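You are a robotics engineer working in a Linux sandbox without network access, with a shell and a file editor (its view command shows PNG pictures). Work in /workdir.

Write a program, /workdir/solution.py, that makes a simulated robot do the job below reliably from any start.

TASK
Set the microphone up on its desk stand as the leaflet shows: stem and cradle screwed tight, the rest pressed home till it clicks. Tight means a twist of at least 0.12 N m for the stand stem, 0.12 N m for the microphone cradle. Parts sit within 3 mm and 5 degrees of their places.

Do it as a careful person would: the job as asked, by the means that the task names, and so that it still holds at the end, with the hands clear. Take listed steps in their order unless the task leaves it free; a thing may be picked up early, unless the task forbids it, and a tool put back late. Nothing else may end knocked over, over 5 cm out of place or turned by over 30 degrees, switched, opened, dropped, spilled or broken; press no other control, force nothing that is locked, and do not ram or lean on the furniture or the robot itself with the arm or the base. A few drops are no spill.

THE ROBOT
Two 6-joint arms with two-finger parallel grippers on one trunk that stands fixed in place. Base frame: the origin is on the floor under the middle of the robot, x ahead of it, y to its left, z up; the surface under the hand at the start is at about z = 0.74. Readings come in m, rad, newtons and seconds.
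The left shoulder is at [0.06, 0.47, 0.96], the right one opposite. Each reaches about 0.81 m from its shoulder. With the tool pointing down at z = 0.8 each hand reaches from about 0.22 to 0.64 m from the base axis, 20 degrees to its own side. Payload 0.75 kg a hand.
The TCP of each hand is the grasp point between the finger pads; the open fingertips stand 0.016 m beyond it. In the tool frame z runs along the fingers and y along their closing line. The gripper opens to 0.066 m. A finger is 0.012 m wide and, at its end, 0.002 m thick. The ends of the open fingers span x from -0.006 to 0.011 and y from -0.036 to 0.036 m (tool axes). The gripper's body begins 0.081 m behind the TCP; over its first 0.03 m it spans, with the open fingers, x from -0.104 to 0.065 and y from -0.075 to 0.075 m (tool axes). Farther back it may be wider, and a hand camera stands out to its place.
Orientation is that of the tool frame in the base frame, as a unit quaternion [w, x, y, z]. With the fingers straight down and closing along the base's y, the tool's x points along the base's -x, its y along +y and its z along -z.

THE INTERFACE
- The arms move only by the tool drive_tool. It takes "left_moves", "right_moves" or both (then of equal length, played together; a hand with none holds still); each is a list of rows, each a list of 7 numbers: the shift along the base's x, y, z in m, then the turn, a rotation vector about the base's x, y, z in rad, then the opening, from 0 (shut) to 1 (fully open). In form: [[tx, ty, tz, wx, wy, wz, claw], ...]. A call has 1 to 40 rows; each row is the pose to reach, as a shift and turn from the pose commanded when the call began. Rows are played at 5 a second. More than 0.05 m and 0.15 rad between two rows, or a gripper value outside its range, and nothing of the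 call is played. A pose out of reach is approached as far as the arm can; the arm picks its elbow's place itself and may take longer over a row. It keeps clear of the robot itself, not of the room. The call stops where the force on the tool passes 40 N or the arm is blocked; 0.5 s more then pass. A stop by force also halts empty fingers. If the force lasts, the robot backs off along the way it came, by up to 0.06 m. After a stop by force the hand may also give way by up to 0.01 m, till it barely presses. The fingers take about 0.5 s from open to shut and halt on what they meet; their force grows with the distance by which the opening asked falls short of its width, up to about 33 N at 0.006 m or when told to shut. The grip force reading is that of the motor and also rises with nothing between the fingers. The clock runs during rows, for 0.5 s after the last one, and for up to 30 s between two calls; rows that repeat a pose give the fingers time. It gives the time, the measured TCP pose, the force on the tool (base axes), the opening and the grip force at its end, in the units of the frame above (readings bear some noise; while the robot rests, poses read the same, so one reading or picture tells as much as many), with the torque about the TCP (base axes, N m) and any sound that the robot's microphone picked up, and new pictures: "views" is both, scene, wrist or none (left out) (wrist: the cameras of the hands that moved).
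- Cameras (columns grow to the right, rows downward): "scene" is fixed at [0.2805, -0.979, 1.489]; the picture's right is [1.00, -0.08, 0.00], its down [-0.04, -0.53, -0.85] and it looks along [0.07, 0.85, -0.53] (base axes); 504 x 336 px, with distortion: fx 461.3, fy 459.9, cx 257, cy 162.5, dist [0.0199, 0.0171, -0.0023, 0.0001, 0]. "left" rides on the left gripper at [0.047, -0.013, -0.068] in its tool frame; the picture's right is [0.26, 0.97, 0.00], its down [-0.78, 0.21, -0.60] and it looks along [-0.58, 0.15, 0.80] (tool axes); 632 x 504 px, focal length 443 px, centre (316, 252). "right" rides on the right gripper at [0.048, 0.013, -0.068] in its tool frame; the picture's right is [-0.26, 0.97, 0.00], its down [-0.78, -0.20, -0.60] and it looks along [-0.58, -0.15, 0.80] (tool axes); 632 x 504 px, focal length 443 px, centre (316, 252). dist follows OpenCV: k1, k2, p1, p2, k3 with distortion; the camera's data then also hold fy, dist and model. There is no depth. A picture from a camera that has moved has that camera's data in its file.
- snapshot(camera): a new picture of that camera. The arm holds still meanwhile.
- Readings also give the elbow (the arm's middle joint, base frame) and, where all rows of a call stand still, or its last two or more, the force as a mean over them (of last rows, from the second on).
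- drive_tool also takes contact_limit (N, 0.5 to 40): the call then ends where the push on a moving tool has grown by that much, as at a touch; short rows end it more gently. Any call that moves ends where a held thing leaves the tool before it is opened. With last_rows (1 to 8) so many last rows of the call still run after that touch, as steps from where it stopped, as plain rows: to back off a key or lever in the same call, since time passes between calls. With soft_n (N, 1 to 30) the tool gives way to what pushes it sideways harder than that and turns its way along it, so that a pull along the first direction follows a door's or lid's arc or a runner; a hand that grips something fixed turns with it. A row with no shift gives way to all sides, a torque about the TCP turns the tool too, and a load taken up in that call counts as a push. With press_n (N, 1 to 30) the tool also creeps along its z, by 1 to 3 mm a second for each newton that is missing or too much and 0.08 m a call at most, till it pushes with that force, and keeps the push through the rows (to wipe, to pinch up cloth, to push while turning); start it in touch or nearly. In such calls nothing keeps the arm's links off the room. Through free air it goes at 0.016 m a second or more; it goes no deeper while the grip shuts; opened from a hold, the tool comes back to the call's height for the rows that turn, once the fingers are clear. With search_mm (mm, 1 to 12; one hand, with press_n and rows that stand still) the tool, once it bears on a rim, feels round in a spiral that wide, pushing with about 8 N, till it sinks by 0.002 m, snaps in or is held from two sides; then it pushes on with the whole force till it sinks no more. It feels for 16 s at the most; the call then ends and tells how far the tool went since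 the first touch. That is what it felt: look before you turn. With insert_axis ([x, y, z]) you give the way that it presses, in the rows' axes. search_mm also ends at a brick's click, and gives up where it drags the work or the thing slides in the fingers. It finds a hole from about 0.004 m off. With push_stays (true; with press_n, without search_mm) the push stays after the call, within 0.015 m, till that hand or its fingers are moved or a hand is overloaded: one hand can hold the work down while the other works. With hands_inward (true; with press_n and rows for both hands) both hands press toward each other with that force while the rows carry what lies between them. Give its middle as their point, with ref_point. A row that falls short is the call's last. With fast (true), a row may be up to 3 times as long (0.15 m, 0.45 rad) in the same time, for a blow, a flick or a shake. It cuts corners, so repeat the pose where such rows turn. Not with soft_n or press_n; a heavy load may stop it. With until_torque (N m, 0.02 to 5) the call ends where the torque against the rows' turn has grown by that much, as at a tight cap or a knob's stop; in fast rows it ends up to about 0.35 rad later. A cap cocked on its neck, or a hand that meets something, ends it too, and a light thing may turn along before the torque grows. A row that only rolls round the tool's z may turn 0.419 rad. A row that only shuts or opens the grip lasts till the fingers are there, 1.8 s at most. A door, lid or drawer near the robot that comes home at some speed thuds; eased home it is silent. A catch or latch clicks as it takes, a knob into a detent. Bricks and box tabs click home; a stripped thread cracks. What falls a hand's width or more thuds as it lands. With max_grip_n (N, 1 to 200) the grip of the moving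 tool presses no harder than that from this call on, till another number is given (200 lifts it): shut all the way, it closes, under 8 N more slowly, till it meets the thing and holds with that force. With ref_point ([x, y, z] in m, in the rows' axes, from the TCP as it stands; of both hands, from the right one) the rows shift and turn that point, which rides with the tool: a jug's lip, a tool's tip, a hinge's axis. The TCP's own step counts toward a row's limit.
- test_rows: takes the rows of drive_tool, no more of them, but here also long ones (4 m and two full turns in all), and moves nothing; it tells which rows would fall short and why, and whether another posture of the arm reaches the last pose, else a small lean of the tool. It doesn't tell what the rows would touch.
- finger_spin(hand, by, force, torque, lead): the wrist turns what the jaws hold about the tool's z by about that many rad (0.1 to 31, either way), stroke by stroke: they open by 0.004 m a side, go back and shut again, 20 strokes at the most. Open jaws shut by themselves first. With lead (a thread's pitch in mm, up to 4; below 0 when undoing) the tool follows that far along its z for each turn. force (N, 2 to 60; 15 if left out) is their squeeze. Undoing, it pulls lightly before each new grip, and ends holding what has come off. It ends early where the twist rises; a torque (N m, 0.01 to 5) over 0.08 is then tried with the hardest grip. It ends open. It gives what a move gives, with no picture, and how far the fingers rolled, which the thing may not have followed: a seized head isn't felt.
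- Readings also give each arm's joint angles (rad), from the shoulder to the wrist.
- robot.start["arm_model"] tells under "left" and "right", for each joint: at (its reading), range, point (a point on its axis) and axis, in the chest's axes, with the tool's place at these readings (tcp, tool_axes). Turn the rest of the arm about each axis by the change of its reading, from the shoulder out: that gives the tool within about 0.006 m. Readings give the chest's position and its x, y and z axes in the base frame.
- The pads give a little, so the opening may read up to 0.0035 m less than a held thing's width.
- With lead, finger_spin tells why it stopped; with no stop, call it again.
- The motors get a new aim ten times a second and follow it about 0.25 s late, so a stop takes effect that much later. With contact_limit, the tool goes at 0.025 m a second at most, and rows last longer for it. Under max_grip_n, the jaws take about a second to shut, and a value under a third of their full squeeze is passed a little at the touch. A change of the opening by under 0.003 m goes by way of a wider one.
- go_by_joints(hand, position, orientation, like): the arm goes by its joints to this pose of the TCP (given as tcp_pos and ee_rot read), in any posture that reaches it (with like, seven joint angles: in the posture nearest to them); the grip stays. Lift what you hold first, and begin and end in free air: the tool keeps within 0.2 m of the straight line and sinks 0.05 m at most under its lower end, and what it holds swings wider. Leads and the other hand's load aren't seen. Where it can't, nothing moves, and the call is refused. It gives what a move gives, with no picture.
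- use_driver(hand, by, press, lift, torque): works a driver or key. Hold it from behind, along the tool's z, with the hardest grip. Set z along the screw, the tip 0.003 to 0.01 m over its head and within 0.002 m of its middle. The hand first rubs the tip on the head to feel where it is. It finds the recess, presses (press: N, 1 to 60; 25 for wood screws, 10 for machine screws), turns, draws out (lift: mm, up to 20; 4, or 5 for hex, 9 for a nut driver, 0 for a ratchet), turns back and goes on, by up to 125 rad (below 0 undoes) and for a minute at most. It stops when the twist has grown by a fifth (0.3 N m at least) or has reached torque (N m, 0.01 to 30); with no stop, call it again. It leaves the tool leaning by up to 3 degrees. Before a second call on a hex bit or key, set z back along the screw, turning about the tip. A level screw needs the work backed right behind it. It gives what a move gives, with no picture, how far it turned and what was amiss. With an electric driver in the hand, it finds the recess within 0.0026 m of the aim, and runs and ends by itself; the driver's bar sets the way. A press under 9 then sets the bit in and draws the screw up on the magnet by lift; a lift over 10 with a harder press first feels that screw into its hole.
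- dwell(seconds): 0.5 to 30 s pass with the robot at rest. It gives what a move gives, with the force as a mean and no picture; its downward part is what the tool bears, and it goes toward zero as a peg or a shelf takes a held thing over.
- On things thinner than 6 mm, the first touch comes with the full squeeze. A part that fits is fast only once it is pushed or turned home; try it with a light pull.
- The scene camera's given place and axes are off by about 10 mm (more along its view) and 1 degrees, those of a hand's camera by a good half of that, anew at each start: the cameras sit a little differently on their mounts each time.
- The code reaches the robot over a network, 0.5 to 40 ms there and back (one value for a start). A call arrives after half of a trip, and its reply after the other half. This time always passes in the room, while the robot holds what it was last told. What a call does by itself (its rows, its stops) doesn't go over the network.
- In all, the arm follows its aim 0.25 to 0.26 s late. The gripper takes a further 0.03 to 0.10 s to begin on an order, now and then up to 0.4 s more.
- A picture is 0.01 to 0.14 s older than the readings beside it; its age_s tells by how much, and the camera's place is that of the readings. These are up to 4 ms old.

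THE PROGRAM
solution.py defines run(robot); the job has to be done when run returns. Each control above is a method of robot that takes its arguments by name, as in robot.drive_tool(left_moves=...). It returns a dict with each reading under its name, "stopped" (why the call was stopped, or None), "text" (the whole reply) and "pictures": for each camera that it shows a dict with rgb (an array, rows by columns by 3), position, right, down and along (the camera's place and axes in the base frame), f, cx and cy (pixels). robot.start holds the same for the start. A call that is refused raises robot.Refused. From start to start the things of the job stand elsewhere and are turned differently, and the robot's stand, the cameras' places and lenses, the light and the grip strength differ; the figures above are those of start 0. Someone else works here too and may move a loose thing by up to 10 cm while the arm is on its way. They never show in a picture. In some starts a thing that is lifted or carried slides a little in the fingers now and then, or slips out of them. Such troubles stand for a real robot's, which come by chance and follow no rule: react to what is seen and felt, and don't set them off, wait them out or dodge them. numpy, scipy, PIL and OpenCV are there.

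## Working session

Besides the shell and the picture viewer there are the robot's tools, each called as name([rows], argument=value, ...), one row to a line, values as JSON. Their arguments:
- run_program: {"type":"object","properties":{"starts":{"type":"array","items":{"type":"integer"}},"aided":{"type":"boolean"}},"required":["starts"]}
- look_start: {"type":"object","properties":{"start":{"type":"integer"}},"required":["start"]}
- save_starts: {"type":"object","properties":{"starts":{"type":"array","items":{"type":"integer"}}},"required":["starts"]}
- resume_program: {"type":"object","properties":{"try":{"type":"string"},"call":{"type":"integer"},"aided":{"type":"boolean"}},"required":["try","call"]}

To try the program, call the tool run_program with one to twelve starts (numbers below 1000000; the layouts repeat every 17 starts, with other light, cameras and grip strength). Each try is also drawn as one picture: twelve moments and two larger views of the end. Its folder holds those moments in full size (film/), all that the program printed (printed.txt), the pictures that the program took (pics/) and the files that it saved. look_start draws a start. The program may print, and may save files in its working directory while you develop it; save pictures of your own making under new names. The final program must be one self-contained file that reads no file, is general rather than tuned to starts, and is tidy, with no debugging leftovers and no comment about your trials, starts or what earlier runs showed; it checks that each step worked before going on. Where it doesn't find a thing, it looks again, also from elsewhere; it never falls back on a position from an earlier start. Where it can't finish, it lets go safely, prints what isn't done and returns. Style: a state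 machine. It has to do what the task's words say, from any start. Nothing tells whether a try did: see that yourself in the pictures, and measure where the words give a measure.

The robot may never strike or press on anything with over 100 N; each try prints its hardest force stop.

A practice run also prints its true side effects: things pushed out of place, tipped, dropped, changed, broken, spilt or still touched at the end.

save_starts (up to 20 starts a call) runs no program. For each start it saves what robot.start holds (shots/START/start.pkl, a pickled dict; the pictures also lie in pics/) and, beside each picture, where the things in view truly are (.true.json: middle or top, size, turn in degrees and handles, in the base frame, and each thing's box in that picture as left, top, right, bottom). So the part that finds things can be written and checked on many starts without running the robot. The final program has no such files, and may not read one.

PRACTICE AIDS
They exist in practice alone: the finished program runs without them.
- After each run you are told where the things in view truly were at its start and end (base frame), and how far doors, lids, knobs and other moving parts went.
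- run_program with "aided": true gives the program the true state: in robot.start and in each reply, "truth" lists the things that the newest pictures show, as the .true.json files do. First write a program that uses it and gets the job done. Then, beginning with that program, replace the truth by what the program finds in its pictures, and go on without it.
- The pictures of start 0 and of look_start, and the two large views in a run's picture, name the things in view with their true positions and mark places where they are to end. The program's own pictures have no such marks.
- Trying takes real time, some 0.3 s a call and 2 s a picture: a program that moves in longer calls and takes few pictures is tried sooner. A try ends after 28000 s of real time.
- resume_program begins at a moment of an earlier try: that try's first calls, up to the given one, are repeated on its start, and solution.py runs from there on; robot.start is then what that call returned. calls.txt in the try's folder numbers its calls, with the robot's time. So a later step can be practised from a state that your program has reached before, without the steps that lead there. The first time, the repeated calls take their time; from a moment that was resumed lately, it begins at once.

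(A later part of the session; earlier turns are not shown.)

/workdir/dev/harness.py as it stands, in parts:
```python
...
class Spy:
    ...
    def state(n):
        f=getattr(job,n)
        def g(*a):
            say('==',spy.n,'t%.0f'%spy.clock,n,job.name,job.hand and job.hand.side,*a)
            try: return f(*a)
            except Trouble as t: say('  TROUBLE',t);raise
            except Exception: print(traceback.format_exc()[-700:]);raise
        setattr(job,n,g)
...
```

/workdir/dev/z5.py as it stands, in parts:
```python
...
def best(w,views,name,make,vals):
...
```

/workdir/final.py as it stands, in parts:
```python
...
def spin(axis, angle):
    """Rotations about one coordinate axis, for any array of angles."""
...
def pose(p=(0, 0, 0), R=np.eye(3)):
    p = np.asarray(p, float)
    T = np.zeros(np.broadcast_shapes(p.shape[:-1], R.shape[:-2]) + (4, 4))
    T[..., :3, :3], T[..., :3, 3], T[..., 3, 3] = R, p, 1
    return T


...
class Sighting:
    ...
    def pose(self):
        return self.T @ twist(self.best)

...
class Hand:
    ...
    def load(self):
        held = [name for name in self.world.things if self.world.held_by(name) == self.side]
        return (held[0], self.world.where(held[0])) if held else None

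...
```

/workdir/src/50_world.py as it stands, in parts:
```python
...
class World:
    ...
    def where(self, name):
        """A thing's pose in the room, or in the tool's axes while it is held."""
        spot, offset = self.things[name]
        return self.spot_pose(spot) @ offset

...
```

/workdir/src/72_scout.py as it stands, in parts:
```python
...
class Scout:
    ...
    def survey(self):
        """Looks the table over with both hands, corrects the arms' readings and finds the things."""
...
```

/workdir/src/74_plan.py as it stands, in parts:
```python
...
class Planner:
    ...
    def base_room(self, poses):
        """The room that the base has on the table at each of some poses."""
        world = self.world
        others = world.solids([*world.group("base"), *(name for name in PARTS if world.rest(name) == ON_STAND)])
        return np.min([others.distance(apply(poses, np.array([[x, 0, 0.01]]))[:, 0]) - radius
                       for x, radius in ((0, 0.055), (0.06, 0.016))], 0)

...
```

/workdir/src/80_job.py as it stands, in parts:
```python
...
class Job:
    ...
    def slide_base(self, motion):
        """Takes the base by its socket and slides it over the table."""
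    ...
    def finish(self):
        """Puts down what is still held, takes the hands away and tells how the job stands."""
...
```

```bash
cd /workdir; cat mk.sh; cat dev/z10.py; cat dev/harness.py; ls dev; cat src/70_hand.py
```

```text
#!/bin/sh
cd /workdir; for f in src/*.py; do cat $f; printf '\n\n'; done | head -c -2 > final.py
cat final.py dev/harness.py "$@" > solution.py; python -m py_compile solution.py

def MAIN(job,spy):
    for h in job.hands.values():
        def wrap_(h,n):
            f=getattr(h,n)
            def g(*a,**k):
                r=f(*a,**k)
                if job.name=='cradle' and job.stage['cradle']==ENTERED and (n!='roll' or a[0]>0):
                    spy.snapshot(camera=h.side)
                    say('      TRUE',n,'%.2f'%a[0],'q6 %.2f'%h.q[5],*['%s %s %s'%(m,spy.truth[m]['yaw'],spy.truth[m]['centre'][:2]) for m in('base','stem','cradle') if m in spy.truth])
                return r
            setattr(h,n,g)
        for n in('roll','grip'): wrap_(h,n)
    job.check_=job.check
    def check():
        r=job.check_()
        return None if job.name=='cradle' else r
    job.check=check
    job.run()


import pickle, time, os, traceback
np.set_printoptions(precision=4, suppress=True, linewidth=170)
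VERBOSE=0;LOGF=open('log.txt','w')
NAMES={'stand stem':'stem','microphone body':'body','mesh grille':'grille','microphone cradle':'cradle','stand base':'base','shield holder':'holder','pop shield':'shield'}
def say(*a): print(*a,file=LOGF,flush=True)
class Spy:
    def __init__(s,robot): s.r=robot;s.start=robot.start;s.Refused=robot.Refused;s.n=0;s.log=[];s.truth={};s.clock=0
    def fz(s,side): return next(r[side+'_wrist_force'][2] for _,_,r in s.log[::-1] if side+'_wrist_force' in r)
    def __getattr__(s,name):
        f=getattr(s.r,name)
        def call(**k):
            r=f(**k);s.n+=1;s.clock=r.get('clock',s.clock)
            for t in r.get('truth') or []: s.truth[NAMES.get(t['name'],t['name'])]=t
            s.log.append((name,k,{a:b for a,b in r.items() if a!='pictures'}))
            if r.get('stopped') or r.get('heard'): say('  !',s.n,r.get('stopped'),r.get('heard'))
            return r
        return call
def overlay(w,v,names):
    im=(255*(v.rgb[...,::-1]/255.)**.7).astype(np.uint8).copy()
    for n in names:
        T=w.before_camera(v,n)
        for u in v.project(apply(T,w.edges(v,n,T)[0])):
            if (abs(u)<2000).all(): cv2.circle(im,tuple((u+.5).astype(int).tolist()),1,(0,255,0),-1)
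    return np.ascontiguousarray(im[::-1,::-1])
def instrument(job,spy):
    w=job.world;os.makedirs('ov',exist_ok=True)
    def state(n):
        f=getattr(job,n)
        def g(*a):
            say('==',spy.n,'t%.0f'%spy.clock,n,job.name,job.hand and job.hand.side,*a)
            try: return f(*a)
            except Trouble as t: say('  TROUBLE',t);raise
            except Exception: print(traceback.format_exc()[-700:]);raise
        setattr(job,n,g)
    for n in 'survey find draw_base_near put_base_back pick hand_over carry enter start_thread screw press check recover finish put_down give_up'.split():
        if hasattr(job,n): state(n)
    add=w.add
    def add2(v):
        v.png=cv2.imencode('.png',np.asarray(v.rgb).astype(np.uint8))[1];return add(v)
    for v in w.views: v.png=cv2.imencode('.png',np.asarray(v.rgb).astype(np.uint8))[1]
    w.add=add2
    sh=w.shows
    def shows(v,n):
        r=sh(v,n);r and r>.2 and say('  shows',n,len(v),round(r,2),w.where(n)[:3,3].round(3),np.degrees(lean_of(w.where(n))).round());return r
    w.shows=shows
    insp=job.scout.inspect
    def insp2(n):
        insp(n);T=job.off_seat();B=inverse(w.spot_pose(job.home))@w.where('base');say('  CHECK',n,(T[:3,3]*1e3).round(1),'lean %.1f'%np.degrees(lean_of(T)),'base %.0fmm %.0fdeg'%(np.hypot(*B[:2,3])*1e3,np.degrees(yaw_of(B))))
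    job.scout.inspect=insp2
    fit=job.scout.fit
    def fit2(view,*names):
        old={n:w.where(n) for n in names};k=w.views.index(view)
        try: fit(view,*names)
        finally:
            out=[]
            for n in names:
                seen=view.sightings.get(w.things[n][0]);d=untwist(inverse(old[n])@w.where(n))
                out.append('%s %s'%(n,seen and 'q%.2f/%d d%s%s'%(seen.quality,seen.count,(d[:3]*1e3).round(1),np.degrees(d[3:]).round(1)+0)))
                t=spy.truth.get(n)
            if job.name in names and 'base' in names:
                T=job.off_seat();out.append('off%s l%.1f'%((T[:3,3]*1e3).round(1),np.degrees(lean_of(T))))
                t=spy.truth.get(job.name)
                if t: out.append('T%s %s'%(t['centre'],t.get('tilt')))
            say('  v%d c%d'%(k,spy.n),view.side[0],*out)
            cv2.imwrite('ov/%03d.jpg'%k,overlay(w,view,names))
    job.scout.fit=fit2
    for h in job.hands.values():
        def wrap_(h,n,show):
            f=getattr(h,n)
            def g(*a,**k):
                r=f(*a,**k);s=show(h,a,k)
                if s: say('    ',n,s)
                return r
            setattr(h,n,g)
        wrap_(h,'move',lambda h,a,k:VERBOSE and 'err %s dq %s lead %s'%(((h.tool[:3,3]-a[0][:3,3])*1e3).round(1),((h.q-h.joints(a[0]))*1e3).round(1),((h.lead-h.slack(h.q)[0])*1e3).round(1)))
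        wrap_(h,'grip',lambda h,a,k:a[0]==0 and 'w%.4f'%h.width)
        wrap_(h,'roll',lambda h,a,k:a[0]>0 and '%.2f q6 %.2f tw %.3f Fz %.1f'%(a[0],h.q[5],h.twist,spy.fz(h.side)))
        wrap_(h,'follow',lambda h,a,k:len(a)>1 and job.name in w.things and a[1] not in(.5,6,8,10) and 'F%g Fz %.1f off%s'%(a[1],spy.fz(h.side),(job.off_seat()[:3,3]*1e3).round(1)))
def run(robot):
    spy=Spy(robot);t=time.process_time();job=Job(spy);instrument(job,spy);w=job.world
    try: MAIN(job,spy)
    except Exception: print(traceback.format_exc()[-900:])
    import resource;print(spy.n,'calls, cpu %.0f, %d MB'%(time.process_time()-t,resource.getrusage(0).ru_maxrss/1024),[s for s in job.stage.values()])
    for v in w.views: v.maps={}
    V=[dict(side=v.side,q=v.q,width=v.width,on_tool=v.on_tool,rgb=cv2.imdecode(v.png,1),focal=v.focal) for v in w.views]
    pickle.dump(dict(views=V,log=spy.log,x=w.x[:36],things={n:w.where(n) for n in w.things},clutter=job.room.clutter,mounts=w.mounts),open('state.pkl','wb'))
def MAIN(job,spy): job.run()
b1.py
b2.py
b3.py
b4.py
b5.py
back.py
base.py
c1.py
c2.py
c3.py
cal11.pkl
cal13.pkl
cal7.pkl
cal8.pkl
calG.pkl
calX.pkl
cals.py
cases.py
casesa.pkl
casesb.pkl
cl.py
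cl2.py
cl3.py
cm.py
crop.py
d1.py
d2.py
d3.py
dr.py
e1.py
e2.py
e3.py
e4.py
ed.py
ep.py
ep.sh
ep2.py
f1.py
f2.py
fake.py
fall.py
fall2.py
fall3.py
fit0.pkl
fit1.pkl
fmean.pkl
fs.py
g1.py
g2.py
g3.py
g4.py
g5.py
gp.pkl
h1.py
h2.py
h3.py
h4.py
h5.py
h6.py
harness.py
ih.py
ih2.py
k1.py
k2.py
k3.py
k4.py
k5.py
k6.py
k7.py
kin.py
lib.py
look_log.py
mem.txt
mock.py
mot.py
mv.py
o1.txt
o2.txt
p1.py
p2.py
p3.py
p4.py
p5.py
p6.py
p7.py
p8.py
p9.py
phys.py
q1.py
r1.py
r2.py
r3.py
r4.py
reach.py
replay.py
s1.py
sg.py
sg2.py
sg3.py
sg4.py
sg5.py
sg6.py
show.py
slip.py
stat.py
t1.py
t2.py
t3.py
t4.py
t5.py
t6.py
t7.py
t8.py
t9.py
tw.py
tw2.py
u1.py
u2.py
v1.py
v2.py
v3.py
vis.py
w1.py
why.py
why2.py
why3.py
x1.py
x2.py
x3.py
x4.py
y1.py
yaw.py
z1.py
z10.py
z2.py
z3.py
z4.py
z5.py
z6.py
z7.py
z8.py
z9.py
# ---------------------------------------------------------------- moving one hand

STIFFNESS = np.array([43, 265, 227, 10.4, 37, 10.4])
PLAY = np.array([2.3, 3.5, 6, 2, 2, 2]) * 0.001
NOTICED = np.array([0.7, 1.5, 1.5, 2, 2, 2]) * 0.001
SAG = np.array([0, 0.039, 0.023, 0.03, 0.03, 0])
GAP, PAD_GIVE = 0.018, 0.0015


class Trouble(Exception):
    """A step could not be carried out."""
    weight, missing = 1, None


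class Missing(Trouble):
    """A thing is not where it was believed to be."""

    def __init__(self, name):
        super().__init__(f"the {name} is not where it was")
        self.missing = name


class NotFound(Trouble):
    """A thing is nowhere to be seen."""
    weight = 4


class Hand:
    """One arm. Its aim is kept ahead of the wanted posture by the sag and the friction of each joint."""

    def __init__(self, robot, side, world, room):
        self.robot, self.side, self.world, self.room = robot, side, world, room
        room.hands[side] = self
        self.clicked = False
        self.read(robot.start)
        self.claw, self.opened_to = min(1.0, self.width / FULL_OPENING), self.width
        self.lead, self.unsure = self.slack(self.q)[0], np.ones(6, bool)

    def read(self, reply):
        side = self.side
        q = np.delete(reply[f"{side}_joint angles"], 2) * JOINT_SIGN[side]
        T = chain(side, q)[0]
        error = np.r_[reply[f"{side}_tcp_pos"] - T[:3, 3],
                      unrot(from_quaternion(reply[f"{side}_ee_rot"]) @ T[:3, :3].T)]
        weight = np.array([3, 3, 3, 1, 1, 1])
        J = jacobian(side, q) * weight[:, None]
        self.q = q + np.linalg.solve(J.T @ J + np.eye(6), J.T @ (weight * error))
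        self.listen(reply)
        self.width = reply[f"{side}_gripper_width"]
        self.twist = -np.array(reply[f"{side}_wrist_torque"]) @ T[:3, 2]

    def listen(self, reply):
        self.clicked |= any(sound in str(reply.get("heard")) for sound in ("snap", "click"))

    @property
    def tool(self):
        return self.world.tool(self.side, self.q)

    @property
    def load(self):
        held = [name for name in self.world.things if self.world.held_by(name) == self.side]
        return (held[0], self.world.where(held[0])) if held else None

    @property
    def has_dropped(self):
        return self.load and self.width < 0.002

    def joints(self, T, near=None):
        return self.world.joints(self.side, T, self.q if near is None else near)

    def eased(self, T):
        """A tool pose, leant outward as far as is needed to bring it within easy reach."""
        axis = unit(np.cross(T[:3, 3] - SHOULDER[self.side], Z))
        poses = [pose(T[:3, 3], rot(lean * axis) @ T[:3, :3]) for lean in np.arange(0, 0.6, 0.03)]
        return poses[np.argmax(self.joints(np.array(poses))[:, 2] > 0.55)]

    def slack(self, q):
        """The lead that each joint needs against gravity, and against its friction."""
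        T, points, axes = chain(self.side, q)
        sag = SAG * np.cross(axes, (T[:3, 3] + points[4]) / 2 - points)[:, 2]
        return sag, PLAY + np.abs(sag) * [0, 0.5, 0, 0, 0, 0]

    def drive(self, aims, **options):
        """Plays joint aims as rows from the present aim."""
        present = self.q + self.lead
        start, first = chain(self.side, np.array([present, aims[0]]))[0]
        jump = np.linalg.norm(untwist(inverse(start) @ first).reshape(2, 3), axis=1) / [0.045, 0.14]
        T = chain(self.side, np.array([*np.linspace(present, aims[0], 2 + int(jump.max()))[1:-1], *aims]))[0]
        rows = [[*(U[:3, 3] - start[:3, 3]), *unrot(U[:3, :3] @ start[:3, :3].T), self.claw] for U in T]
        reply = self.robot.drive_tool(**{f"{self.side}_moves": np.array(rows).tolist()}, **options)
        self.read(reply)
        self.lead = aims[-1] - self.q
        if reply["stopped"]:
            self.lead, self.unsure[:] = self.slack(self.q)[0] * ("now the measured one" not in reply["text"]), True
        return reply

    def follow(self, Q, push=0.0, hold=0, **options):
        """Moves through postures. push is a downward force to be added at each of them."""
        start, last, way, aims = self.q, self.q, np.zeros(6), []
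        for q in Q:
            sag, play = self.slack(q)
            moved = np.abs(q - last) > NOTICED
            way, last = np.where(moved, np.sign(q - last), way), np.where(moved, q, last)
            bend = -push * jacobian(self.side, q)[2] / STIFFNESS
            aims.append(q + sag + bend + play * np.clip(way + 2 * bend / play, -1, 1))
        reply = self.drive(aims + aims[-1:] * hold, **options)
        if not (push or reply["stopped"]):
            moved = (self.q - start) * way > 0.003
            self.lead += moved * np.where(self.unsure, 1, 0.4) * (sag + play * way - self.lead)
            self.lead = np.clip(self.lead, sag - play - 0.008, sag + play + 0.008)
            self.unsure &= ~moved
        return reply

    def line(self, T, step=0.012):
        """The postures on a straight line to a tool pose."""
        start, Q = self.tool, [self.q]
        shift, turn = T[:3, 3] - start[:3, 3], unrot(T[:3, :3] @ start[:3, :3].T)
        count = 1 + int(max(np.linalg.norm(shift) / step, np.linalg.norm(turn) / 0.1))
        for part in np.arange(1, count + 1) / count:
            Q.append(self.joints(pose(start[:3, 3] + part * shift, rot(part * turn) @ start[:3, :3]), Q[-1]))
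        if not np.isfinite(Q).all() or count > 34:
            raise Trouble(f"the {self.side} hand cannot go straight there")
        return Q[1:]

    def move(self, T, step=0.012, **options):
        return self.expect_free(self.follow(self.line(T, step), **options))

    def settle(self, T, point=(0, 0, 0), within=MM, step=0.012):
        """Goes straight to a pose and corrects until a point of the tool is within reach of its place."""
        for attempt in range(8):
            error = apply(self.tool, np.array([point]))[0] - apply(T, np.array([point]))[0]
            turned = np.linalg.norm(unrot(self.tool[:3, :3] @ T[:3, :3].T))
            if np.linalg.norm(error * [1, 1, 0.35]) < within * (1 + attempt / 10) and turned < 0.025:
                return
            self.move(T, step, hold=1)

    def expect_free(self, reply):
        if reply["stopped"]:
            raise Trouble(f"the {self.side} hand was stopped: {reply['stopped']}")
        if self.has_dropped:
            raise Trouble(f"the {self.load[0]} has slipped out")
        if self.load and self.feels_slide():
            raise Trouble(f"the {self.load[0]} has slid in the fingers")
        return reply

    def feels_slide(self):
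        """Whether the fingers have closed in on a narrower stretch of the load. If so, its new pose is noted."""
        name, T = self.load
        slides = np.arange(0, 0.08, 0.002)
        widths = np.array([SHAPES[name].width(pad_height(inverse(T)) + slide) for slide in slides])
        fitting = slides[np.abs(widths - PAD_GIVE - self.width) < 0.003]
        if not len(fitting) or fitting[0] == 0:
            return False
        self.world.put(name, T @ pose(-fitting[:6].mean() * Z), IN_HAND, self.side)
        return True

    def travel(self, goal):
        """Goes to a posture by a clear route."""
        if not within_range(goal):
            raise Trouble(f"the {self.side} hand does not reach there")
        for _ in range(3):
            load = self.load
            route = self.room.route(self.side, self.q, goal, self.width, load)
            if route is None:
                raise Trouble(f"no clear route for the {self.side} hand")
            Q = []
            for a, b in zip(route, route[1:]):
                T = chain(self.side, np.linspace(a, b, 21))[0]
                pace = max(np.linalg.norm(np.diff(T[:, :3, 3], axis=0), axis=1).max() / (0.025 if load else 0.036),
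                           max(np.linalg.norm(unrot(u[:3, :3] @ v[:3, :3].T)) for u, v in zip(T, T[1:])) / 0.115,
                           np.abs(b - a).max() / 20 / 0.13)
                speed = np.minimum(1, np.arange(1, int(20 * pace) + 5) / 3)
                speed = np.minimum(speed, speed[::-1])
                Q += list(a + (np.cumsum(speed) / speed.sum())[:, None] * (b - a))
            for part in np.array_split(Q, 1 + len(Q) // (6 if load else 26)):
                self.expect_free(self.follow(part))
            if np.abs(self.q - goal).max() < 0.15:
                return
            if np.abs(self.q - goal)[3] > 1.5:
                self.untangle()
        raise Trouble(f"the {self.side} arm does not take the posture asked")

    def untangle(self):
        """Turns a wrist that has flipped over back, high above the table."""
        self.move(shifted(self.tool, Z * np.clip(TABLE + 0.4 - self.tool[2, 3], 0, 0.2)))
        T = chain(self.side, self.q)[0]
        like = np.insert(solve_joints(self.side, T) * JOINT_SIGN[self.side], 2, 0)
        turn = unrot(T[:3, :3])
        angle = np.linalg.norm(turn)
        self.read(self.robot.go_by_joints(hand=self.side, position=T[:3, 3].tolist(), like=like.tolist(),
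                                          orientation=[np.cos(angle / 2), *(np.sin(angle / 2) * unit(turn))]))
        self.lead, self.unsure[:] = self.slack(self.q)[0], True

    def roll(self, angle, step, hold=0, **options):
        """Turns the last joint alone; any push stays as it is."""
        angles = np.linspace(0, angle, 2 + int(abs(angle) / step))[1:]
        aims = list(self.q + self.lead + np.outer(angles, np.eye(6)[5]))
        return self.drive(aims + aims[-1:] * hold, **options)

    def push(self, force):
        return self.follow([self.q], force, hold=2)

    def lower(self, T, most):
        """Lowers the load step by step to a pose, or till it clicks. Where it stays, the push grows up to a force.

        Returns the postures from which it did not sink.
        """
        held, force, stays = self.load[1], 0.2, []
        for _ in range(30):
            q, height = self.q, (self.tool @ held - T)[2, 3]
            if height < 0 or force > most or self.clicked:
                break
            self.expect_free(self.follow([self.joints(shifted(T, (height - 0.004) * Z) @ inverse(held))], force, 2))
            if (self.tool @ held - T)[2, 3] > height - MM:
                force, stays = force + 2, stays + [q]
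            else:
                force = max(0.2, force - 2)
        return stays

    def back_off(self, distance):
        self.move(self.eased(self.tool @ pose(-distance * Z)))

    def withdraw(self, shift):
        """Goes straight as far along a shift as the way gets no tighter."""
        T = shifted(self.tool, np.linspace(0, 1, 11)[:, None] * shift)
        Q = self.joints(T)
        free = self.room.clearance(self.side, Q, self.width, self.load, extra=self.room.other_arm(self.side))
        reached = np.argmin(np.r_[free >= min(free[0] - 0.003, 0.008), False]) - 1
        if reached > 0 and within_range(Q[reached]):
            self.follow(self.line(T[reached]))

    def grip(self, width):
        """Opens or shuts the fingers to a width; 0 grips with full force."""
        self.claw, self.opened_to = min(1.0, width / FULL_OPENING), width or self.opened_to
        self.drive([self.q + self.lead] * 2)

    def lower_load(self):
        """Lowers what is held straight down till it touches something."""
        if load := self.load:
            height = SHAPES[load[0]].solids.placed(self.tool @ load[1]).spans()[0].min() - TABLE
            self.follow(self.line(self.eased(shifted(self.tool, -height * Z))), contact_limit=5)
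            self.world.put(load[0], self.tool @ load[1], FALLEN)

    def clear_out(self):
        """Loosens the fingers and draws them back from whatever they are at."""
        self.grip(max(self.opened_to, self.width + GAP * (self.claw == 0)))
        self.withdraw(-0.09 * self.tool[:3, 2])

    def view(self):
        reply = self.robot.snapshot(camera=self.side)
        self.listen(reply)
        return self.world.add(View(self.side, reply["pictures"][self.side], self.q, self.width))

    def sees(self, tools, points):
        """Which points of the room the camera would see from each tool pose, past the fingers and the load."""
        mount, model = self.world.mount(self.side), self.world.views[0]
        on_tool = apply(inverse(tools), points).reshape(-1, 3)
        near = apply(inverse(mount), on_tool)
        seen = (np.abs(model.project(near) - model.centre) < model.size / 2 - 15).all(1) & (near[:, 2] > 0.04)
        seen &= ~fingers_hide(self.width - 0.004, mount[:3, 3], on_tool)
        if self.load:
            seen &= ~SHAPES[self.load[0]].solids.placed(self.load[1]).hides(mount[:3, 3], on_tool)
        return seen.reshape(len(tools), -1)
```

```bash
cd /workdir; cat > dev/z11.py <<'E'

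def MAIN(job,spy):
    job.survey();w=job.world
    for k in range(2):
        T=w.where('base');best=None
        for a in np.arange(0,6.3,.2):
            sh=.042*np.array([np.cos(a),np.sin(a),0]) if k==0 else SH
            M=pose(T[:3,3]+sh,spin(2,-.36))@pose(-T[:3,3])
            room=job.planner.base_room(np.array([M@T,pose(T[:3,3]+2*sh,spin(2,-.72))@pose(-T[:3,3])@T]))
            sc=room[:2-k].min()-.5*max(0,sh[0]+.02)
            if best is None or sc>best[0]: best=sc,M,sh
        SH=best[2];print('room',best[0],SH)
        job.name='stem';job.slide_base(best[1])
    job.finish()
E
./mk.sh dev/z11.py
```

```text
(no output)
```

run_program(starts=[15,6])

```text
start 15: the program ran to its end; ended at 151 s after 73 calls; force stops 0; side effects: none; picture: runs/061_start15/film.png
truly, at the start (base frame, m): stand stem middle [0.411, 0.193, 0.78], turned -175.0 degrees; microphone cradle middle [0.62, -0.135, 0.763], turned 4.0 degrees; microphone body middle [0.353, -0.167, 0.799], turned 84.0 degrees; mesh grille middle [0.351, 0.084, 0.766], turned 113.0 degrees; pop shield middle [0.51, 0.17, 0.869], turned -35.0 degrees; thumb nut middle [0.506, 0.377, 0.892], turned -90.0 degrees; new valve middle [0.5, 0.27, 0.791], turned -90.0 degrees; shield holder middle [0.51, 0.17, 0.752], turned -35.0 degrees; valve holder middle [0.5, 0.27, 0.751], turned -90.0 degrees; stand base middle [0.49, -0.028, 0.758], turned -90.0 degrees; valve guard middle [0.506, 0.445, 0.859], turned -90.0 degrees; preamp gain knob middle [0.463, 0.381, 0.764], turned to -140.0 degrees (shut -140.0, open 140.0); milky valve middle [0.506, 0.419, 0.828], turned -90.0 degrees; cassette album middle [0.485, -0.385, 0.774], turned -22.0 degrees; valve middle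 [0.506, 0.471, 0.828], turned -90.0 degrees; thumb nut middle [0.506, 0.513, 0.892], turned -90.0 degrees
truly, at the end (base frame, m): stand stem middle [0.411, 0.193, 0.78], turned -175.0 degrees; microphone cradle middle [0.62, -0.135, 0.763], turned 4.0 degrees; microphone body middle [0.353, -0.167, 0.799], turned 84.0 degrees; mesh grille middle [0.351, 0.084, 0.766], turned 113.0 degrees; pop shield middle [0.51, 0.17, 0.869], turned -35.0 degrees; thumb nut middle [0.506, 0.513, 0.892], turned -90.0 degrees; valve guard middle [0.506, 0.445, 0.859], turned -90.0 degrees; thumb nut middle [0.506, 0.377, 0.892], turned -90.0 degrees; brown mailer left front ear middle [0.222, -0.52, 0.741], turned to -0.0 degrees (shut 90.0, open 0.0); brown mailer left wall top middle [0.315, -0.463, 0.741], turned to 0.0 degrees (shut 90.0, open 0.0); brown mailer left outer wall middle [0.315, -0.504, 0.741], turned to -0.0 degrees (shut 90.0, open 0.0); valve middle [0.506, 0.471, 0.828], turned -90.0 degrees; brown mailer left inner wall middle [0.315, -0.423, 0.741], turned to 0.0 degrees (shut 90.0, open 0.0); milky valve middle [0.506, 0.419, 0.828], turned -90.0 degrees; brown mailer front wall middle [0.221, -0.63, 0.741], turned to -0.0 degrees (shut 90.0, open 0.0); brown mailer left back ear middle [0.408, -0.52, 0.741], turned to 0.0 degrees (shut 90.0, open 0.0)
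truly, parts that move: preamp gain knob turns from -140 (shut) to 140 (open) degrees: -140 at the start, -140 to -140 on the way, -140 at the end; brown mailer left inner wall turns from 90 (shut) to 0 (open) degrees: 0 at the start, 0 to 0 on the way, 0 at the end; brown mailer left wall top turns from 90 (shut) to 0 (open) degrees: 0 at the start, 0 to 0 on the way, 0 at the end; brown mailer left back ear turns from 90 (shut) to 0 (open) degrees: 0 at the start, 0 to 0 on the way, 0 at the end; brown mailer left outer wall turns from 90 (shut) to 0 (open) degrees: -0 at the start, -0 to -0 on the way, -0 at the end; brown mailer left lid wing turns from 90 (shut) to 0 (open) degrees: 0 at the start, 0 to 0 on the way, 0 at the end; brown mailer left front ear turns from 90 (shut) to 0 (open) degrees: -0 at the start, -0 to -0 on the way, -0 at the end; brown mailer back wall turns from 90 (shut) to 0 (open) degrees: -0 at the start, -0 to -0 on the way, -0 at the end
room 0.05203299019074676 [-0.0047 -0.0417  0.    ]
room 0.043045623037579035 [-0.0047 -0.0417  0.    ]
Not done: the stem is not put on; the cradle is not put on; the body is not put on; the grille is not put on; the shield is not put on; the base is not back in its place.
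73 calls, cpu 29, 332 MB ['not put on', 'not put on', 'not put on', 'not put on', 'not put on']

start 6: the program ran to its end; ended at 141 s after 70 calls; force stops 0; side effects: none; picture: runs/061_start6/film.png
truly, at the start (base frame, m): stand stem middle [0.535, 0.212, 0.78], turned -17.0 degrees; microphone cradle middle [0.588, -0.049, 0.763], turned 168.0 degrees; microphone body middle [0.625, -0.136, 0.799], turned 174.0 degrees; mesh grille middle [0.328, -0.178, 0.766], turned -19.0 degrees; pop shield middle [0.468, 0.143, 0.869], turned -70.0 degrees; thumb nut middle [0.456, 0.513, 0.892], turned -90.0 degrees; stand base middle [0.44, -0.028, 0.758], turned -90.0 degrees; valve guard middle [0.456, 0.445, 0.859], turned -90.0 degrees; valve middle [0.456, 0.471, 0.828], turned -90.0 degrees; scrap tray middle [0.47, 0.625, 0.754], turned -88.0 degrees; cassette album middle [0.435, -0.385, 0.774], turned -22.0 degrees; milky valve middle [0.456, 0.419, 0.828], turned -90.0 degrees; thumb nut middle [0.456, 0.377, 0.892], turned -90.0 degrees; brown mailer left inner wall middle [0.265, -0.423, 0.741], turned to 0.0 degrees (shut 90.0, open 0.0); valve preamp middle [0.48, 0.445, 0.817], turned -90.0 degrees; shield holder middle [0.468, 0.143, 0.752], turned -70.0 degrees
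truly, at the end (base frame, m): stand stem middle [0.535, 0.212, 0.78], turned -17.0 degrees; microphone cradle middle [0.588, -0.049, 0.763], turned 168.0 degrees; microphone body middle [0.625, -0.136, 0.799], turned 174.0 degrees; mesh grille middle [0.328, -0.178, 0.766], turned -19.0 degrees; pop shield middle [0.468, 0.143, 0.869], turned -70.0 degrees; thumb nut middle [0.456, 0.513, 0.892], turned -90.0 degrees; valve guard middle [0.456, 0.445, 0.859], turned -90.0 degrees; thumb nut middle [0.456, 0.377, 0.892], turned -90.0 degrees; valve middle [0.456, 0.471, 0.828], turned -90.0 degrees; milky valve middle [0.456, 0.419, 0.828], turned -90.0 degrees; brown mailer left inner wall middle [0.265, -0.423, 0.741], turned to 0.0 degrees (shut 90.0, open 0.0); preamp gain knob middle [0.413, 0.381, 0.764], turned to -140.0 degrees (shut -140.0, open 140.0); cassette album middle [0.435, -0.385, 0.774], turned -22.0 degrees; valve preamp middle [0.48, 0.445, 0.817], turned -90.0 degrees; brown mailer left lid wing middle [0.451, -0.525, 0.741], turned to 0.0 degrees (shut 90.0, open 0.0); new valve middle [0.45, 0.27, 0.791], turned -90.0 degrees
truly, parts that move: brown mailer left inner wall turns from 90 (shut) to 0 (open) degrees: 0 at the start, 0 to 0 on the way, 0 at the end; preamp gain knob turns from -140 (shut) to 140 (open) degrees: -140 at the start, -140 to -140 on the way, -140 at the end; brown mailer left lid wing turns from 90 (shut) to 0 (open) degrees: 0 at the start, 0 to 0 on the way, 0 at the end; brown mailer lid turns from 90 (shut) to 0 (open) degrees: -0 at the start, -0 to -0 on the way, -0 at the end; brown mailer tuck flap turns from 90 (shut) to 0 (open) degrees: -0 at the start, -0 to -0 on the way, -0 at the end; brown mailer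 left back ear turns from 90 (shut) to 0 (open) degrees: 0 at the start, 0 to 0 on the way, 0 at the end; brown mailer left wall top turns from 90 (shut) to 0 (open) degrees: 0 at the start, 0 to 0 on the way, 0 at the end; brown mailer left outer wall turns from 90 (shut) to 0 (open) degrees: -0 at the start, -0 to -0 on the way, -0 at the end
room 0.08368368 [-0.0416  0.0059  0.    ]
room 0.096399225 [-0.0416  0.0059  0.    ]
Not done: the stem is not put on; the cradle is not put on; the body is not put on; the grille is not put on; the shield is not put on; the base is not back in its place.
70 calls, cpu 28, 324 MB ['not put on', 'not put on', 'not put on', 'not put on', 'not put on']
```

```bash
cd /workdir; cat runs/061_start15/log.txt | cut -c1-150 | tail -22; cat runs/061_start6/log.txt | cut -c1-150 | tail -12; python - <<'E'
import pickle,numpy as np
for s in(15,6):
    d=pickle.load(open('runs/061_start%d/state.pkl'%s,'rb'));T=d['things']['base'];print(T[:3,3].round(3),np.degrees(np.arctan2(T[1,0],T[0,0])))
E
```

```text
== 0 t0 survey None None
  shows shield 14 0.44 [0.511 0.17  0.74 ] 0.0
  shows cradle 14 0.51 [ 0.621 -0.136  0.74 ] 0.0
  shows grille 14 0.64 [0.351 0.084 0.74 ] 0.0
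  shows body 14 0.5 [ 0.353 -0.168  0.74 ] 0.0
  shows stem 14 0.56 [0.411 0.194 0.74 ] 0.0
  v18 c34 r base q0.60/120 d[ 0.1 -0.5  0.2][0.  0.  0.2]
  shows base 1 0.59 [ 0.491 -0.02   0.74 ] 0.0
  v19 c37 r base q0.49/92 d[0.2 0.  0.1][-0.1  0.   0.2]
     grip w0.0219
  v20 c51 r base q0.71/54 d[ 1.8 -0.8  0.1][ 0.1  0.1 -1.2]
  v21 c55 r base q0.57/183 d[-0.5  0.2  0.1][-0.1 -0.1 -0.4]
  shows base 1 0.57 [ 0.479 -0.059  0.74 ] 0.0
  v22 c58 r base q0.51/115 d[ 0.3  0.1 -0.4][ 0.   0.1 -0.3]
     grip w0.0221
  v23 c72 r base q0.63/167 d[-0.2 -0.3  0.4][ 0.1  0.  -0.3]
== 72 t146 finish stem None
  shows stem 14 0.5 [0.528 0.212 0.74 ] 0.0
  v18 c34 r base q0.59/162 d[ 0.  -0.2  0.2][0. 0. 0.]
  shows base 1 0.59 [ 0.433 -0.02   0.74 ] 0.0
  v19 c37 r base q0.38/131 d[ 0.3 -0.3  0.3][0.  0.3 0. ]
     grip w0.0220
  v20 c47 r base q0.61/193 d[0.3 0.6 0.1][ 0.  -0.1 -8.9]
  v21 c50 r base q0.61/162 d[-0.2 -0.  -0.1][0.  0.1 0.1]
  shows base 1 0.61 [ 0.393 -0.016  0.74 ] 0.0
  v22 c53 r base q0.40/128 d[ 0.1 -0.2  0.4][0.  0.3 0. ]
     grip w0.0220
  v23 c69 r base q0.61/199 d[-0.3  2.5  0.1][ 0.  -0.1 -6.4]
== 69 t135 finish stem None
[ 0.471 -0.097  0.74 ] -131.446885948617
[ 0.346 -0.009  0.74 ] -146.50212099234673
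```

View /workdir/runs/061_start6/film.png

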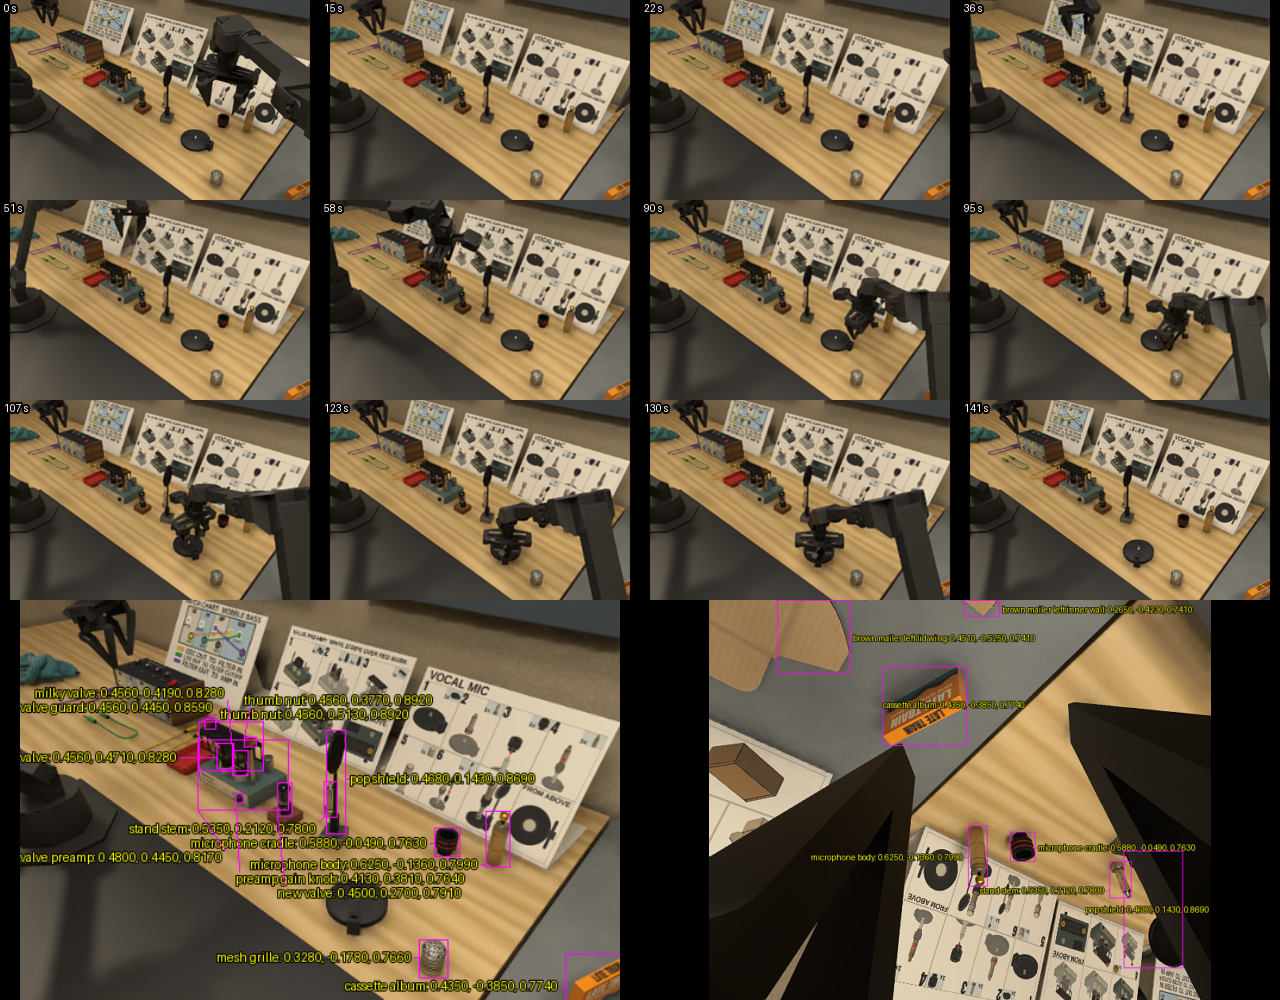

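```bash
cd /workdir; diff -ru bak/src_q src | grep -v '^Only' | cut -c1-170 | head -260; grep -n "CHECK\|TROUBLE" runs/059_start91/log.txt
```

```text
diff -ru bak/src_q/50_world.py src/50_world.py
--- bak/src_q/50_world.py	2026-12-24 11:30:41.897821787 +0000
+++ src/50_world.py	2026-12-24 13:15:36.976574075 +0000
@@ -30,7 +30,7 @@
     HELD_OUT: grid(*[range(-8, 9, 4)] * 2, range(-12, 13, 4)) * MM,
     FALLEN: grid(*[range(-10, 11, 4)] * 2, [0]) * MM,
 }
-SWIVELS = pose(R=spin(2, np.linspace(-0.3, 0.3, 8)))
+SWIVELS, WIDE_SWIVELS = (pose(R=spin(2, np.linspace(least, 0.3, count))) for least, count in ((-0.3, 8), (-0.9, 15)))
 SLIDES = np.array([pose(PAD + (x, 0, z), spin(1, angle)) @ pose(-PAD)
                    for x, z, angle in grid([-0.005, 0, 0.005], [0, 0.005], [-0.36, -0.24, -0.12, 0.12, 0.24, 0.36])])
 SWINGS = np.vstack([pose(pivot, spin(1, np.linspace(-1.1, 1.1, 23))) @ pose(-PAD) for pivot in (PAD, FINGERTIP)])
@@ -131,8 +131,10 @@
         self.mounts.setdefault(view.side, view.on_tool)
         view.mask_fingers(self.mount(view.side))
         self.views.append(view)
-        for old in self.views[-25:-24]:
+        for old in self.views[:-3]:
             old.maps = {}
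+        for old in self.views[:-24]:
+            old.rgb = old.open_pixels = None
         return view
 
     def linearise(self, view, tolerance):
@@ -236,7 +238,7 @@
         qualities = [quality for view in views if (quality := self.quality(view, name)) is not None]
         return np.median(qualities) / SHAPES[name].plain if qualities else None
 
-    def likely_poses(self, view, name):
+    def likely_poses(self, view, name, swivels):
         """Poses before the camera to which a thing's spot may have been shifted, turned or have slid in the fingers.
 
         They come in sets, the likelier first.
@@ -244,14 +246,14 @@
         spot, expected = self.things[name][0], self.before_camera(view, name)
         poses = [expected @ pose(SHIFTS[spot.rest])]
         if name == "base":
-            poses.append(expected @ SWIVELS)
+            poses.append(expected @ swivels)
         if spot.side:
             poses.append(inverse(self.mount(spot.side)) @ SLIDES @ self.spot_pose(spot))
         yield np.vstack(poses)
         if spot.side:
             yield np.vstack(inverse(self.mount(spot.side)) @ SWINGS[:, None] @ self.spot_pose(spot) @ FAR_SHIFTS)
 
-    def refit(self, view, name):
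+    def refit(self, view, name, swivels=SWIVELS):
         """Fits a thing anew to a close view, also some way off where it is expected. Returns whether it shows."""
         spot, expected = self.things[name][0], self.before_camera(view, name)
         loose, camera = UNREST[spot.rest], self.spot_pose(spot) @ inverse(expected)
@@ -266,7 +268,7 @@
             return sorted(filter(None, fits), key=merit, reverse=True)
 
         rough = []
-        for starts in self.likely_poses(view, name):
+        for starts in self.likely_poses(view, name, swivels):
             rough += ranked(starts, (12, 7))[:4]
             fits = ranked([expected] + [seen.pose for seen in rough], (7, 5, 3))
             if fits and fits[0].quality > CLEARLY_SEEN:
diff -ru bak/src_q/60_room.py src/60_room.py
--- bak/src_q/60_room.py	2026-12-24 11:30:41.897757657 +0000
+++ src/60_room.py	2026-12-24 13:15:36.977036795 +0000
@@ -77,7 +77,8 @@
         cells = CLUTTER_CORNER + CLUTTER_STEP * grid(*map(np.arange, CLUTTER_CELLS[:2] + (18,)))
         mapped = [name for name in world.things
                   if self.clutter is not None and not self.is_cluttered(name, world.where(name))]
-        self.free |= (world.solids(mapped).distance(cells) < 0.03) | (cells[:, 0] < 0.22)
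+        to_things = np.concatenate([*map(world.solids(mapped).distance, np.array_split(cells, 20))])
+        self.free |= (to_things < 0.03) | (cells[:, 0] < 0.22)
         for view in views:
             near = apply(inverse(world.camera(view)), cells)
             bare = cv2.morphologyEx(np.uint8(view.wood()), cv2.MORPH_OPEN, round_kernel(4))
diff -ru bak/src_q/72_scout.py src/72_scout.py
--- bak/src_q/72_scout.py	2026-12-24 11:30:41.897789637 +0000
+++ src/72_scout.py	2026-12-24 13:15:36.977220535 +0000
@@ -184,6 +184,8 @@
             raise Trouble(f"the {name} cannot be looked at")
         on_base = inverse(world.where("base")) @ T
         on_base[:2, 3] = PARTS[name].seat[:2, 3]
+        for view in views[::-1] * bool(PARTS[name].turning_height):
+            world.refit(view, "base", WIDE_SWIVELS)
         self.fit(views[0], "base")
         world.renew(name, world.where("base") @ on_base)
         self.fit(views[0], name)
diff -ru bak/src_q/74_plan.py src/74_plan.py
--- bak/src_q/74_plan.py	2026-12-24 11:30:41.897805607 +0000
+++ src/74_plan.py	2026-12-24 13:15:36.977455445 +0000
@@ -285,25 +285,41 @@
         return np.max([ease(self.upright_posture(hand, "cradle", shifted(T @ PARTS["cradle"].seat, 0.007 * Z)))
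                        for hand in self.hands.values()], 0)
 
-    def base_shift(self):
-        """The least shift of the base over free table that brings it within easy reach of an upright hand."""
-        T, others = self.world.where("base"), self.world.solids(self.world.group("base"))
+    def base_room(self, poses):
+        """The room that the base has on the table at each of some poses."""
+        world = self.world
+        others = world.solids([*world.group("base"), *(name for name in PARTS if world.rest(name) == ON_STAND)])
+        return np.min([others.distance(apply(poses, np.array([[x, 0, 0.01]]))[:, 0]) - radius
+                       for x, radius in ((0, 0.055), (0.06, 0.016))], 0)
+
+    def base_nearer(self):
+        """The least motion of the base over free table that brings it within easy reach of an upright hand."""
+        T = self.world.where("base")
         shifts = grid(np.arange(-0.15, 0.1501, 0.005), np.arange(-0.15, 0.1501, 0.005), [0])
         length = np.linalg.norm(shifts, axis=1)
-        free = np.min([others.distance(apply(T, np.array([[x, 0, 0.01]])) + part * shifts) - radius
-                       for x, radius in ((0, 0.055), (0.06, 0.016)) for part in (0.25, 0.5, 0.75, 1)], 0)
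+        free = np.min([self.base_room(shifted(T, part * shifts)) for part in (0.25, 0.5, 0.75, 1)], 0)
         easy = self.upright_ease(shifted(T, shifts))
         score = np.minimum(easy, 0.6) + 15 * np.minimum(free, 0.02) - 4 * length - 40 * np.maximum(length - 0.04, 0)
         score[(easy < 0.15) | (free < 0.004)] = -np.inf
         if not np.isfinite(score.max()):
             raise Trouble("the base cannot be brought within reach")
-        return shifts[score.argmax()]
+        return pose(shifts[score.argmax()])
+
+    def base_back(self, home):
+        """The motion that turns the base as it was at home and brings it close to there, as far as there is room."""
+        T, parts = self.world.where("base"), np.linspace(0, 1, 11)
+        shift = (home - T)[:3, 3] * [1, 1, 0]
+        shift = unit(shift) * max(0, np.linalg.norm(shift) - 0.025)
+        turns = spin(2, parts * yaw_of(inverse(T) @ home))
+        motions = pose(T[:3, 3] + np.outer(parts, shift), turns) @ pose(-T[:3, 3])
+        free = self.base_room(motions @ T)
+        return motions[np.argmin(np.r_[free >= min(free[0], 0.004), False]) - 1]
 
-    def drag(self, shift):
-        """The best hand and grasp on the base's socket for shifting the base."""
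+    def drag(self, motion):
+        """The best hand and grasp on the base's socket for giving the base a motion."""
         holds = np.vstack([grasps(SOCKET, HEADINGS[::18], tilt) for tilt in (0.1, 0.35, 0.6, 0.85)])
         tools = self.world.where("base") @ holds
-        passed = standing_off(tools), shifted(tools, shift), shifted(backed(tools), shift)
+        passed = standing_off(tools), motion @ tools, motion @ backed(tools)
         opening = width_in("base", holds[0]) + GAP
         scores = {hand: self.rate(hand, tools, passed, opening, ("base",)) for hand in self.hands.values()}
         hand = max(scores, key=lambda hand: scores[hand].max())
diff -ru bak/src_q/80_job.py src/80_job.py
--- bak/src_q/80_job.py	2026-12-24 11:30:41.897840617 +0000
+++ src/80_job.py	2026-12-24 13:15:36.977919656 +0000
@@ -2,6 +2,7 @@
 
 LOOSE, ENTERED, FAST, CHECKED = "not put on", "put on but not fast", "fast but not checked", "done"
 STIFF_TWIST, TIGHT_TWIST, AMPLE_TWIST = 0.09, 0.19, 0.36
+MOST_SHIFT, MOST_TURN = 0.04, np.radians(15)
 MOST_TROUBLES = 12
 
 
@@ -20,6 +21,7 @@
         self.name = self.hand = self.lie = self.missing = None
         self.stiff, self.troubles_in_hand, self.misses = False, 0, []
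         self.presses, self.has_clicked = 0, False
+        self.home, self.slides_back = None, 0
         self.troubles = dict.fromkeys([None, *PARTS], 0)
 
     def run(self):
@@ -123,10 +125,32 @@
         hand.grip(hand.width + GAP)
         hand.back_off(BACK_OFF)
 
+    def slide_base(self, motion):
+        """Takes the base by its socket and slides it over the table."""
+        world = self.world
+        hand, hold = self.planner.drag(motion)
+        opening = width_in("base", hold) + GAP
+        self.reach_for(self.scout.use(hand), "base", hold, opening)
+        self.close_on(hand, "base", hold)
+        start = hand.tool
+        hand.settle(motion @ start, step=0.004, within=1.5 * MM)
+        for name in ["base"] + [self.name] * (world.rest(self.name) == ON_STAND):
+            world.renew(name, hand.tool @ inverse(start) @ world.where(name))
+        hand.grip(opening)
+        hand.back_off(BACK_OFF)
+        self.scout.glance(hand, "base")
+
+    def base_has_strayed(self):
+        if not self.home or "base" not in self.world.things:
+            return False
+        off = inverse(self.world.spot_pose(self.home)) @ self.world.where("base")
+        return bool(np.hypot(*off[:2, 3]) > MOST_SHIFT or abs(yaw_of(off)) > MOST_TURN)
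+
     # ---- states
 
     def survey(self):
         self.scout.survey()
+        self.home = self.world.things["base"][0]
         return self.choose
 
     def choose(self):
@@ -143,11 +167,16 @@
             return self.check
         if self.part.turning_height and self.planner.upright_ease(self.world.where("base")) < 0.2 * (stage == LOOSE):
             return self.draw_base_near
+        if not self.part.turning_height and stage == LOOSE and self.slides_back < 3 and self.base_has_strayed():
+            return self.put_base_back
         return self.screw if stage == ENTERED and self.part.turning_height else self.pick
 
     def find(self):
-        for name in sorted(self.world.lost, key=lambda name: name != "base"):
+        """Looks for what is missing. Where someone else has put the base is its home from then on."""
+        for name, (place, _) in sorted(self.world.lost.items(), key=lambda item: item[0] != "base"):
             self.scout.find(name)
+            if name == "base" and np.linalg.norm(self.world.where(name)[:3, 3] - place) > 0.03:
+                self.home = self.world.things[name][0]
         if self.world.rest(self.name) != ON_STAND:
             self.stage[self.name] = LOOSE
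         elif self.stage[self.name] == LOOSE and self.is_on():
@@ -156,18 +185,13 @@
 
     def draw_base_near(self):
         """Slides the base a little, so that an upright hand reaches over it."""
-        world, shift = self.world, self.planner.base_shift()
-        hand, hold = self.planner.drag(shift)
-        opening = width_in("base", hold) + GAP
-        self.reach_for(self.scout.use(hand), "base", hold, opening)
-        self.close_on(hand, "base", hold)
-        start = hand.tool
-        hand.settle(shifted(start, shift), step=0.004, within=1.5 * MM)
-        for name in ["base"] + [self.name] * (world.rest(self.name) == ON_STAND):
-            world.renew(name, hand.tool @ inverse(start) @ world.where(name))
-        hand.grip(opening)
-        hand.back_off(BACK_OFF)
-        self.scout.glance(hand, "base")
+        self.slide_base(self.planner.base_nearer())
+        return self.choose
+
+    def put_base_back(self):
+        """Slides the base back after it was drawn near or has crept along with the screwing."""
+        self.slides_back += 1
+        self.slide_base(self.planner.base_back(self.world.spot_pose(self.home)))
         return self.choose
 
     def pick(self):
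@@ -381,6 +405,7 @@
                 except Exception as trouble:
                     print("Trouble:", trouble)
         left = [f"the {name} is {stage}" for name, stage in self.stage.items() if stage != CHECKED]
+        left += ["the base is not back in its place"] * self.base_has_strayed()
         print("Not done: " + "; ".join(left) + "." if left else "The microphone is set up.")
 
 
74:  CHECK stem [-0.1  0.2 -0.7] lean 0.2
144:  CHECK cradle [ 0.1 -0.   0.1] lean 0.1
178:  CHECK body [ 0.2 -0.1 -0.5] lean 0.0
214:  CHECK grille [ 0.1 -0.  -0.5] lean 0.1
245:  CHECK shield [-0.2  0.   0.1] lean 0.1
```

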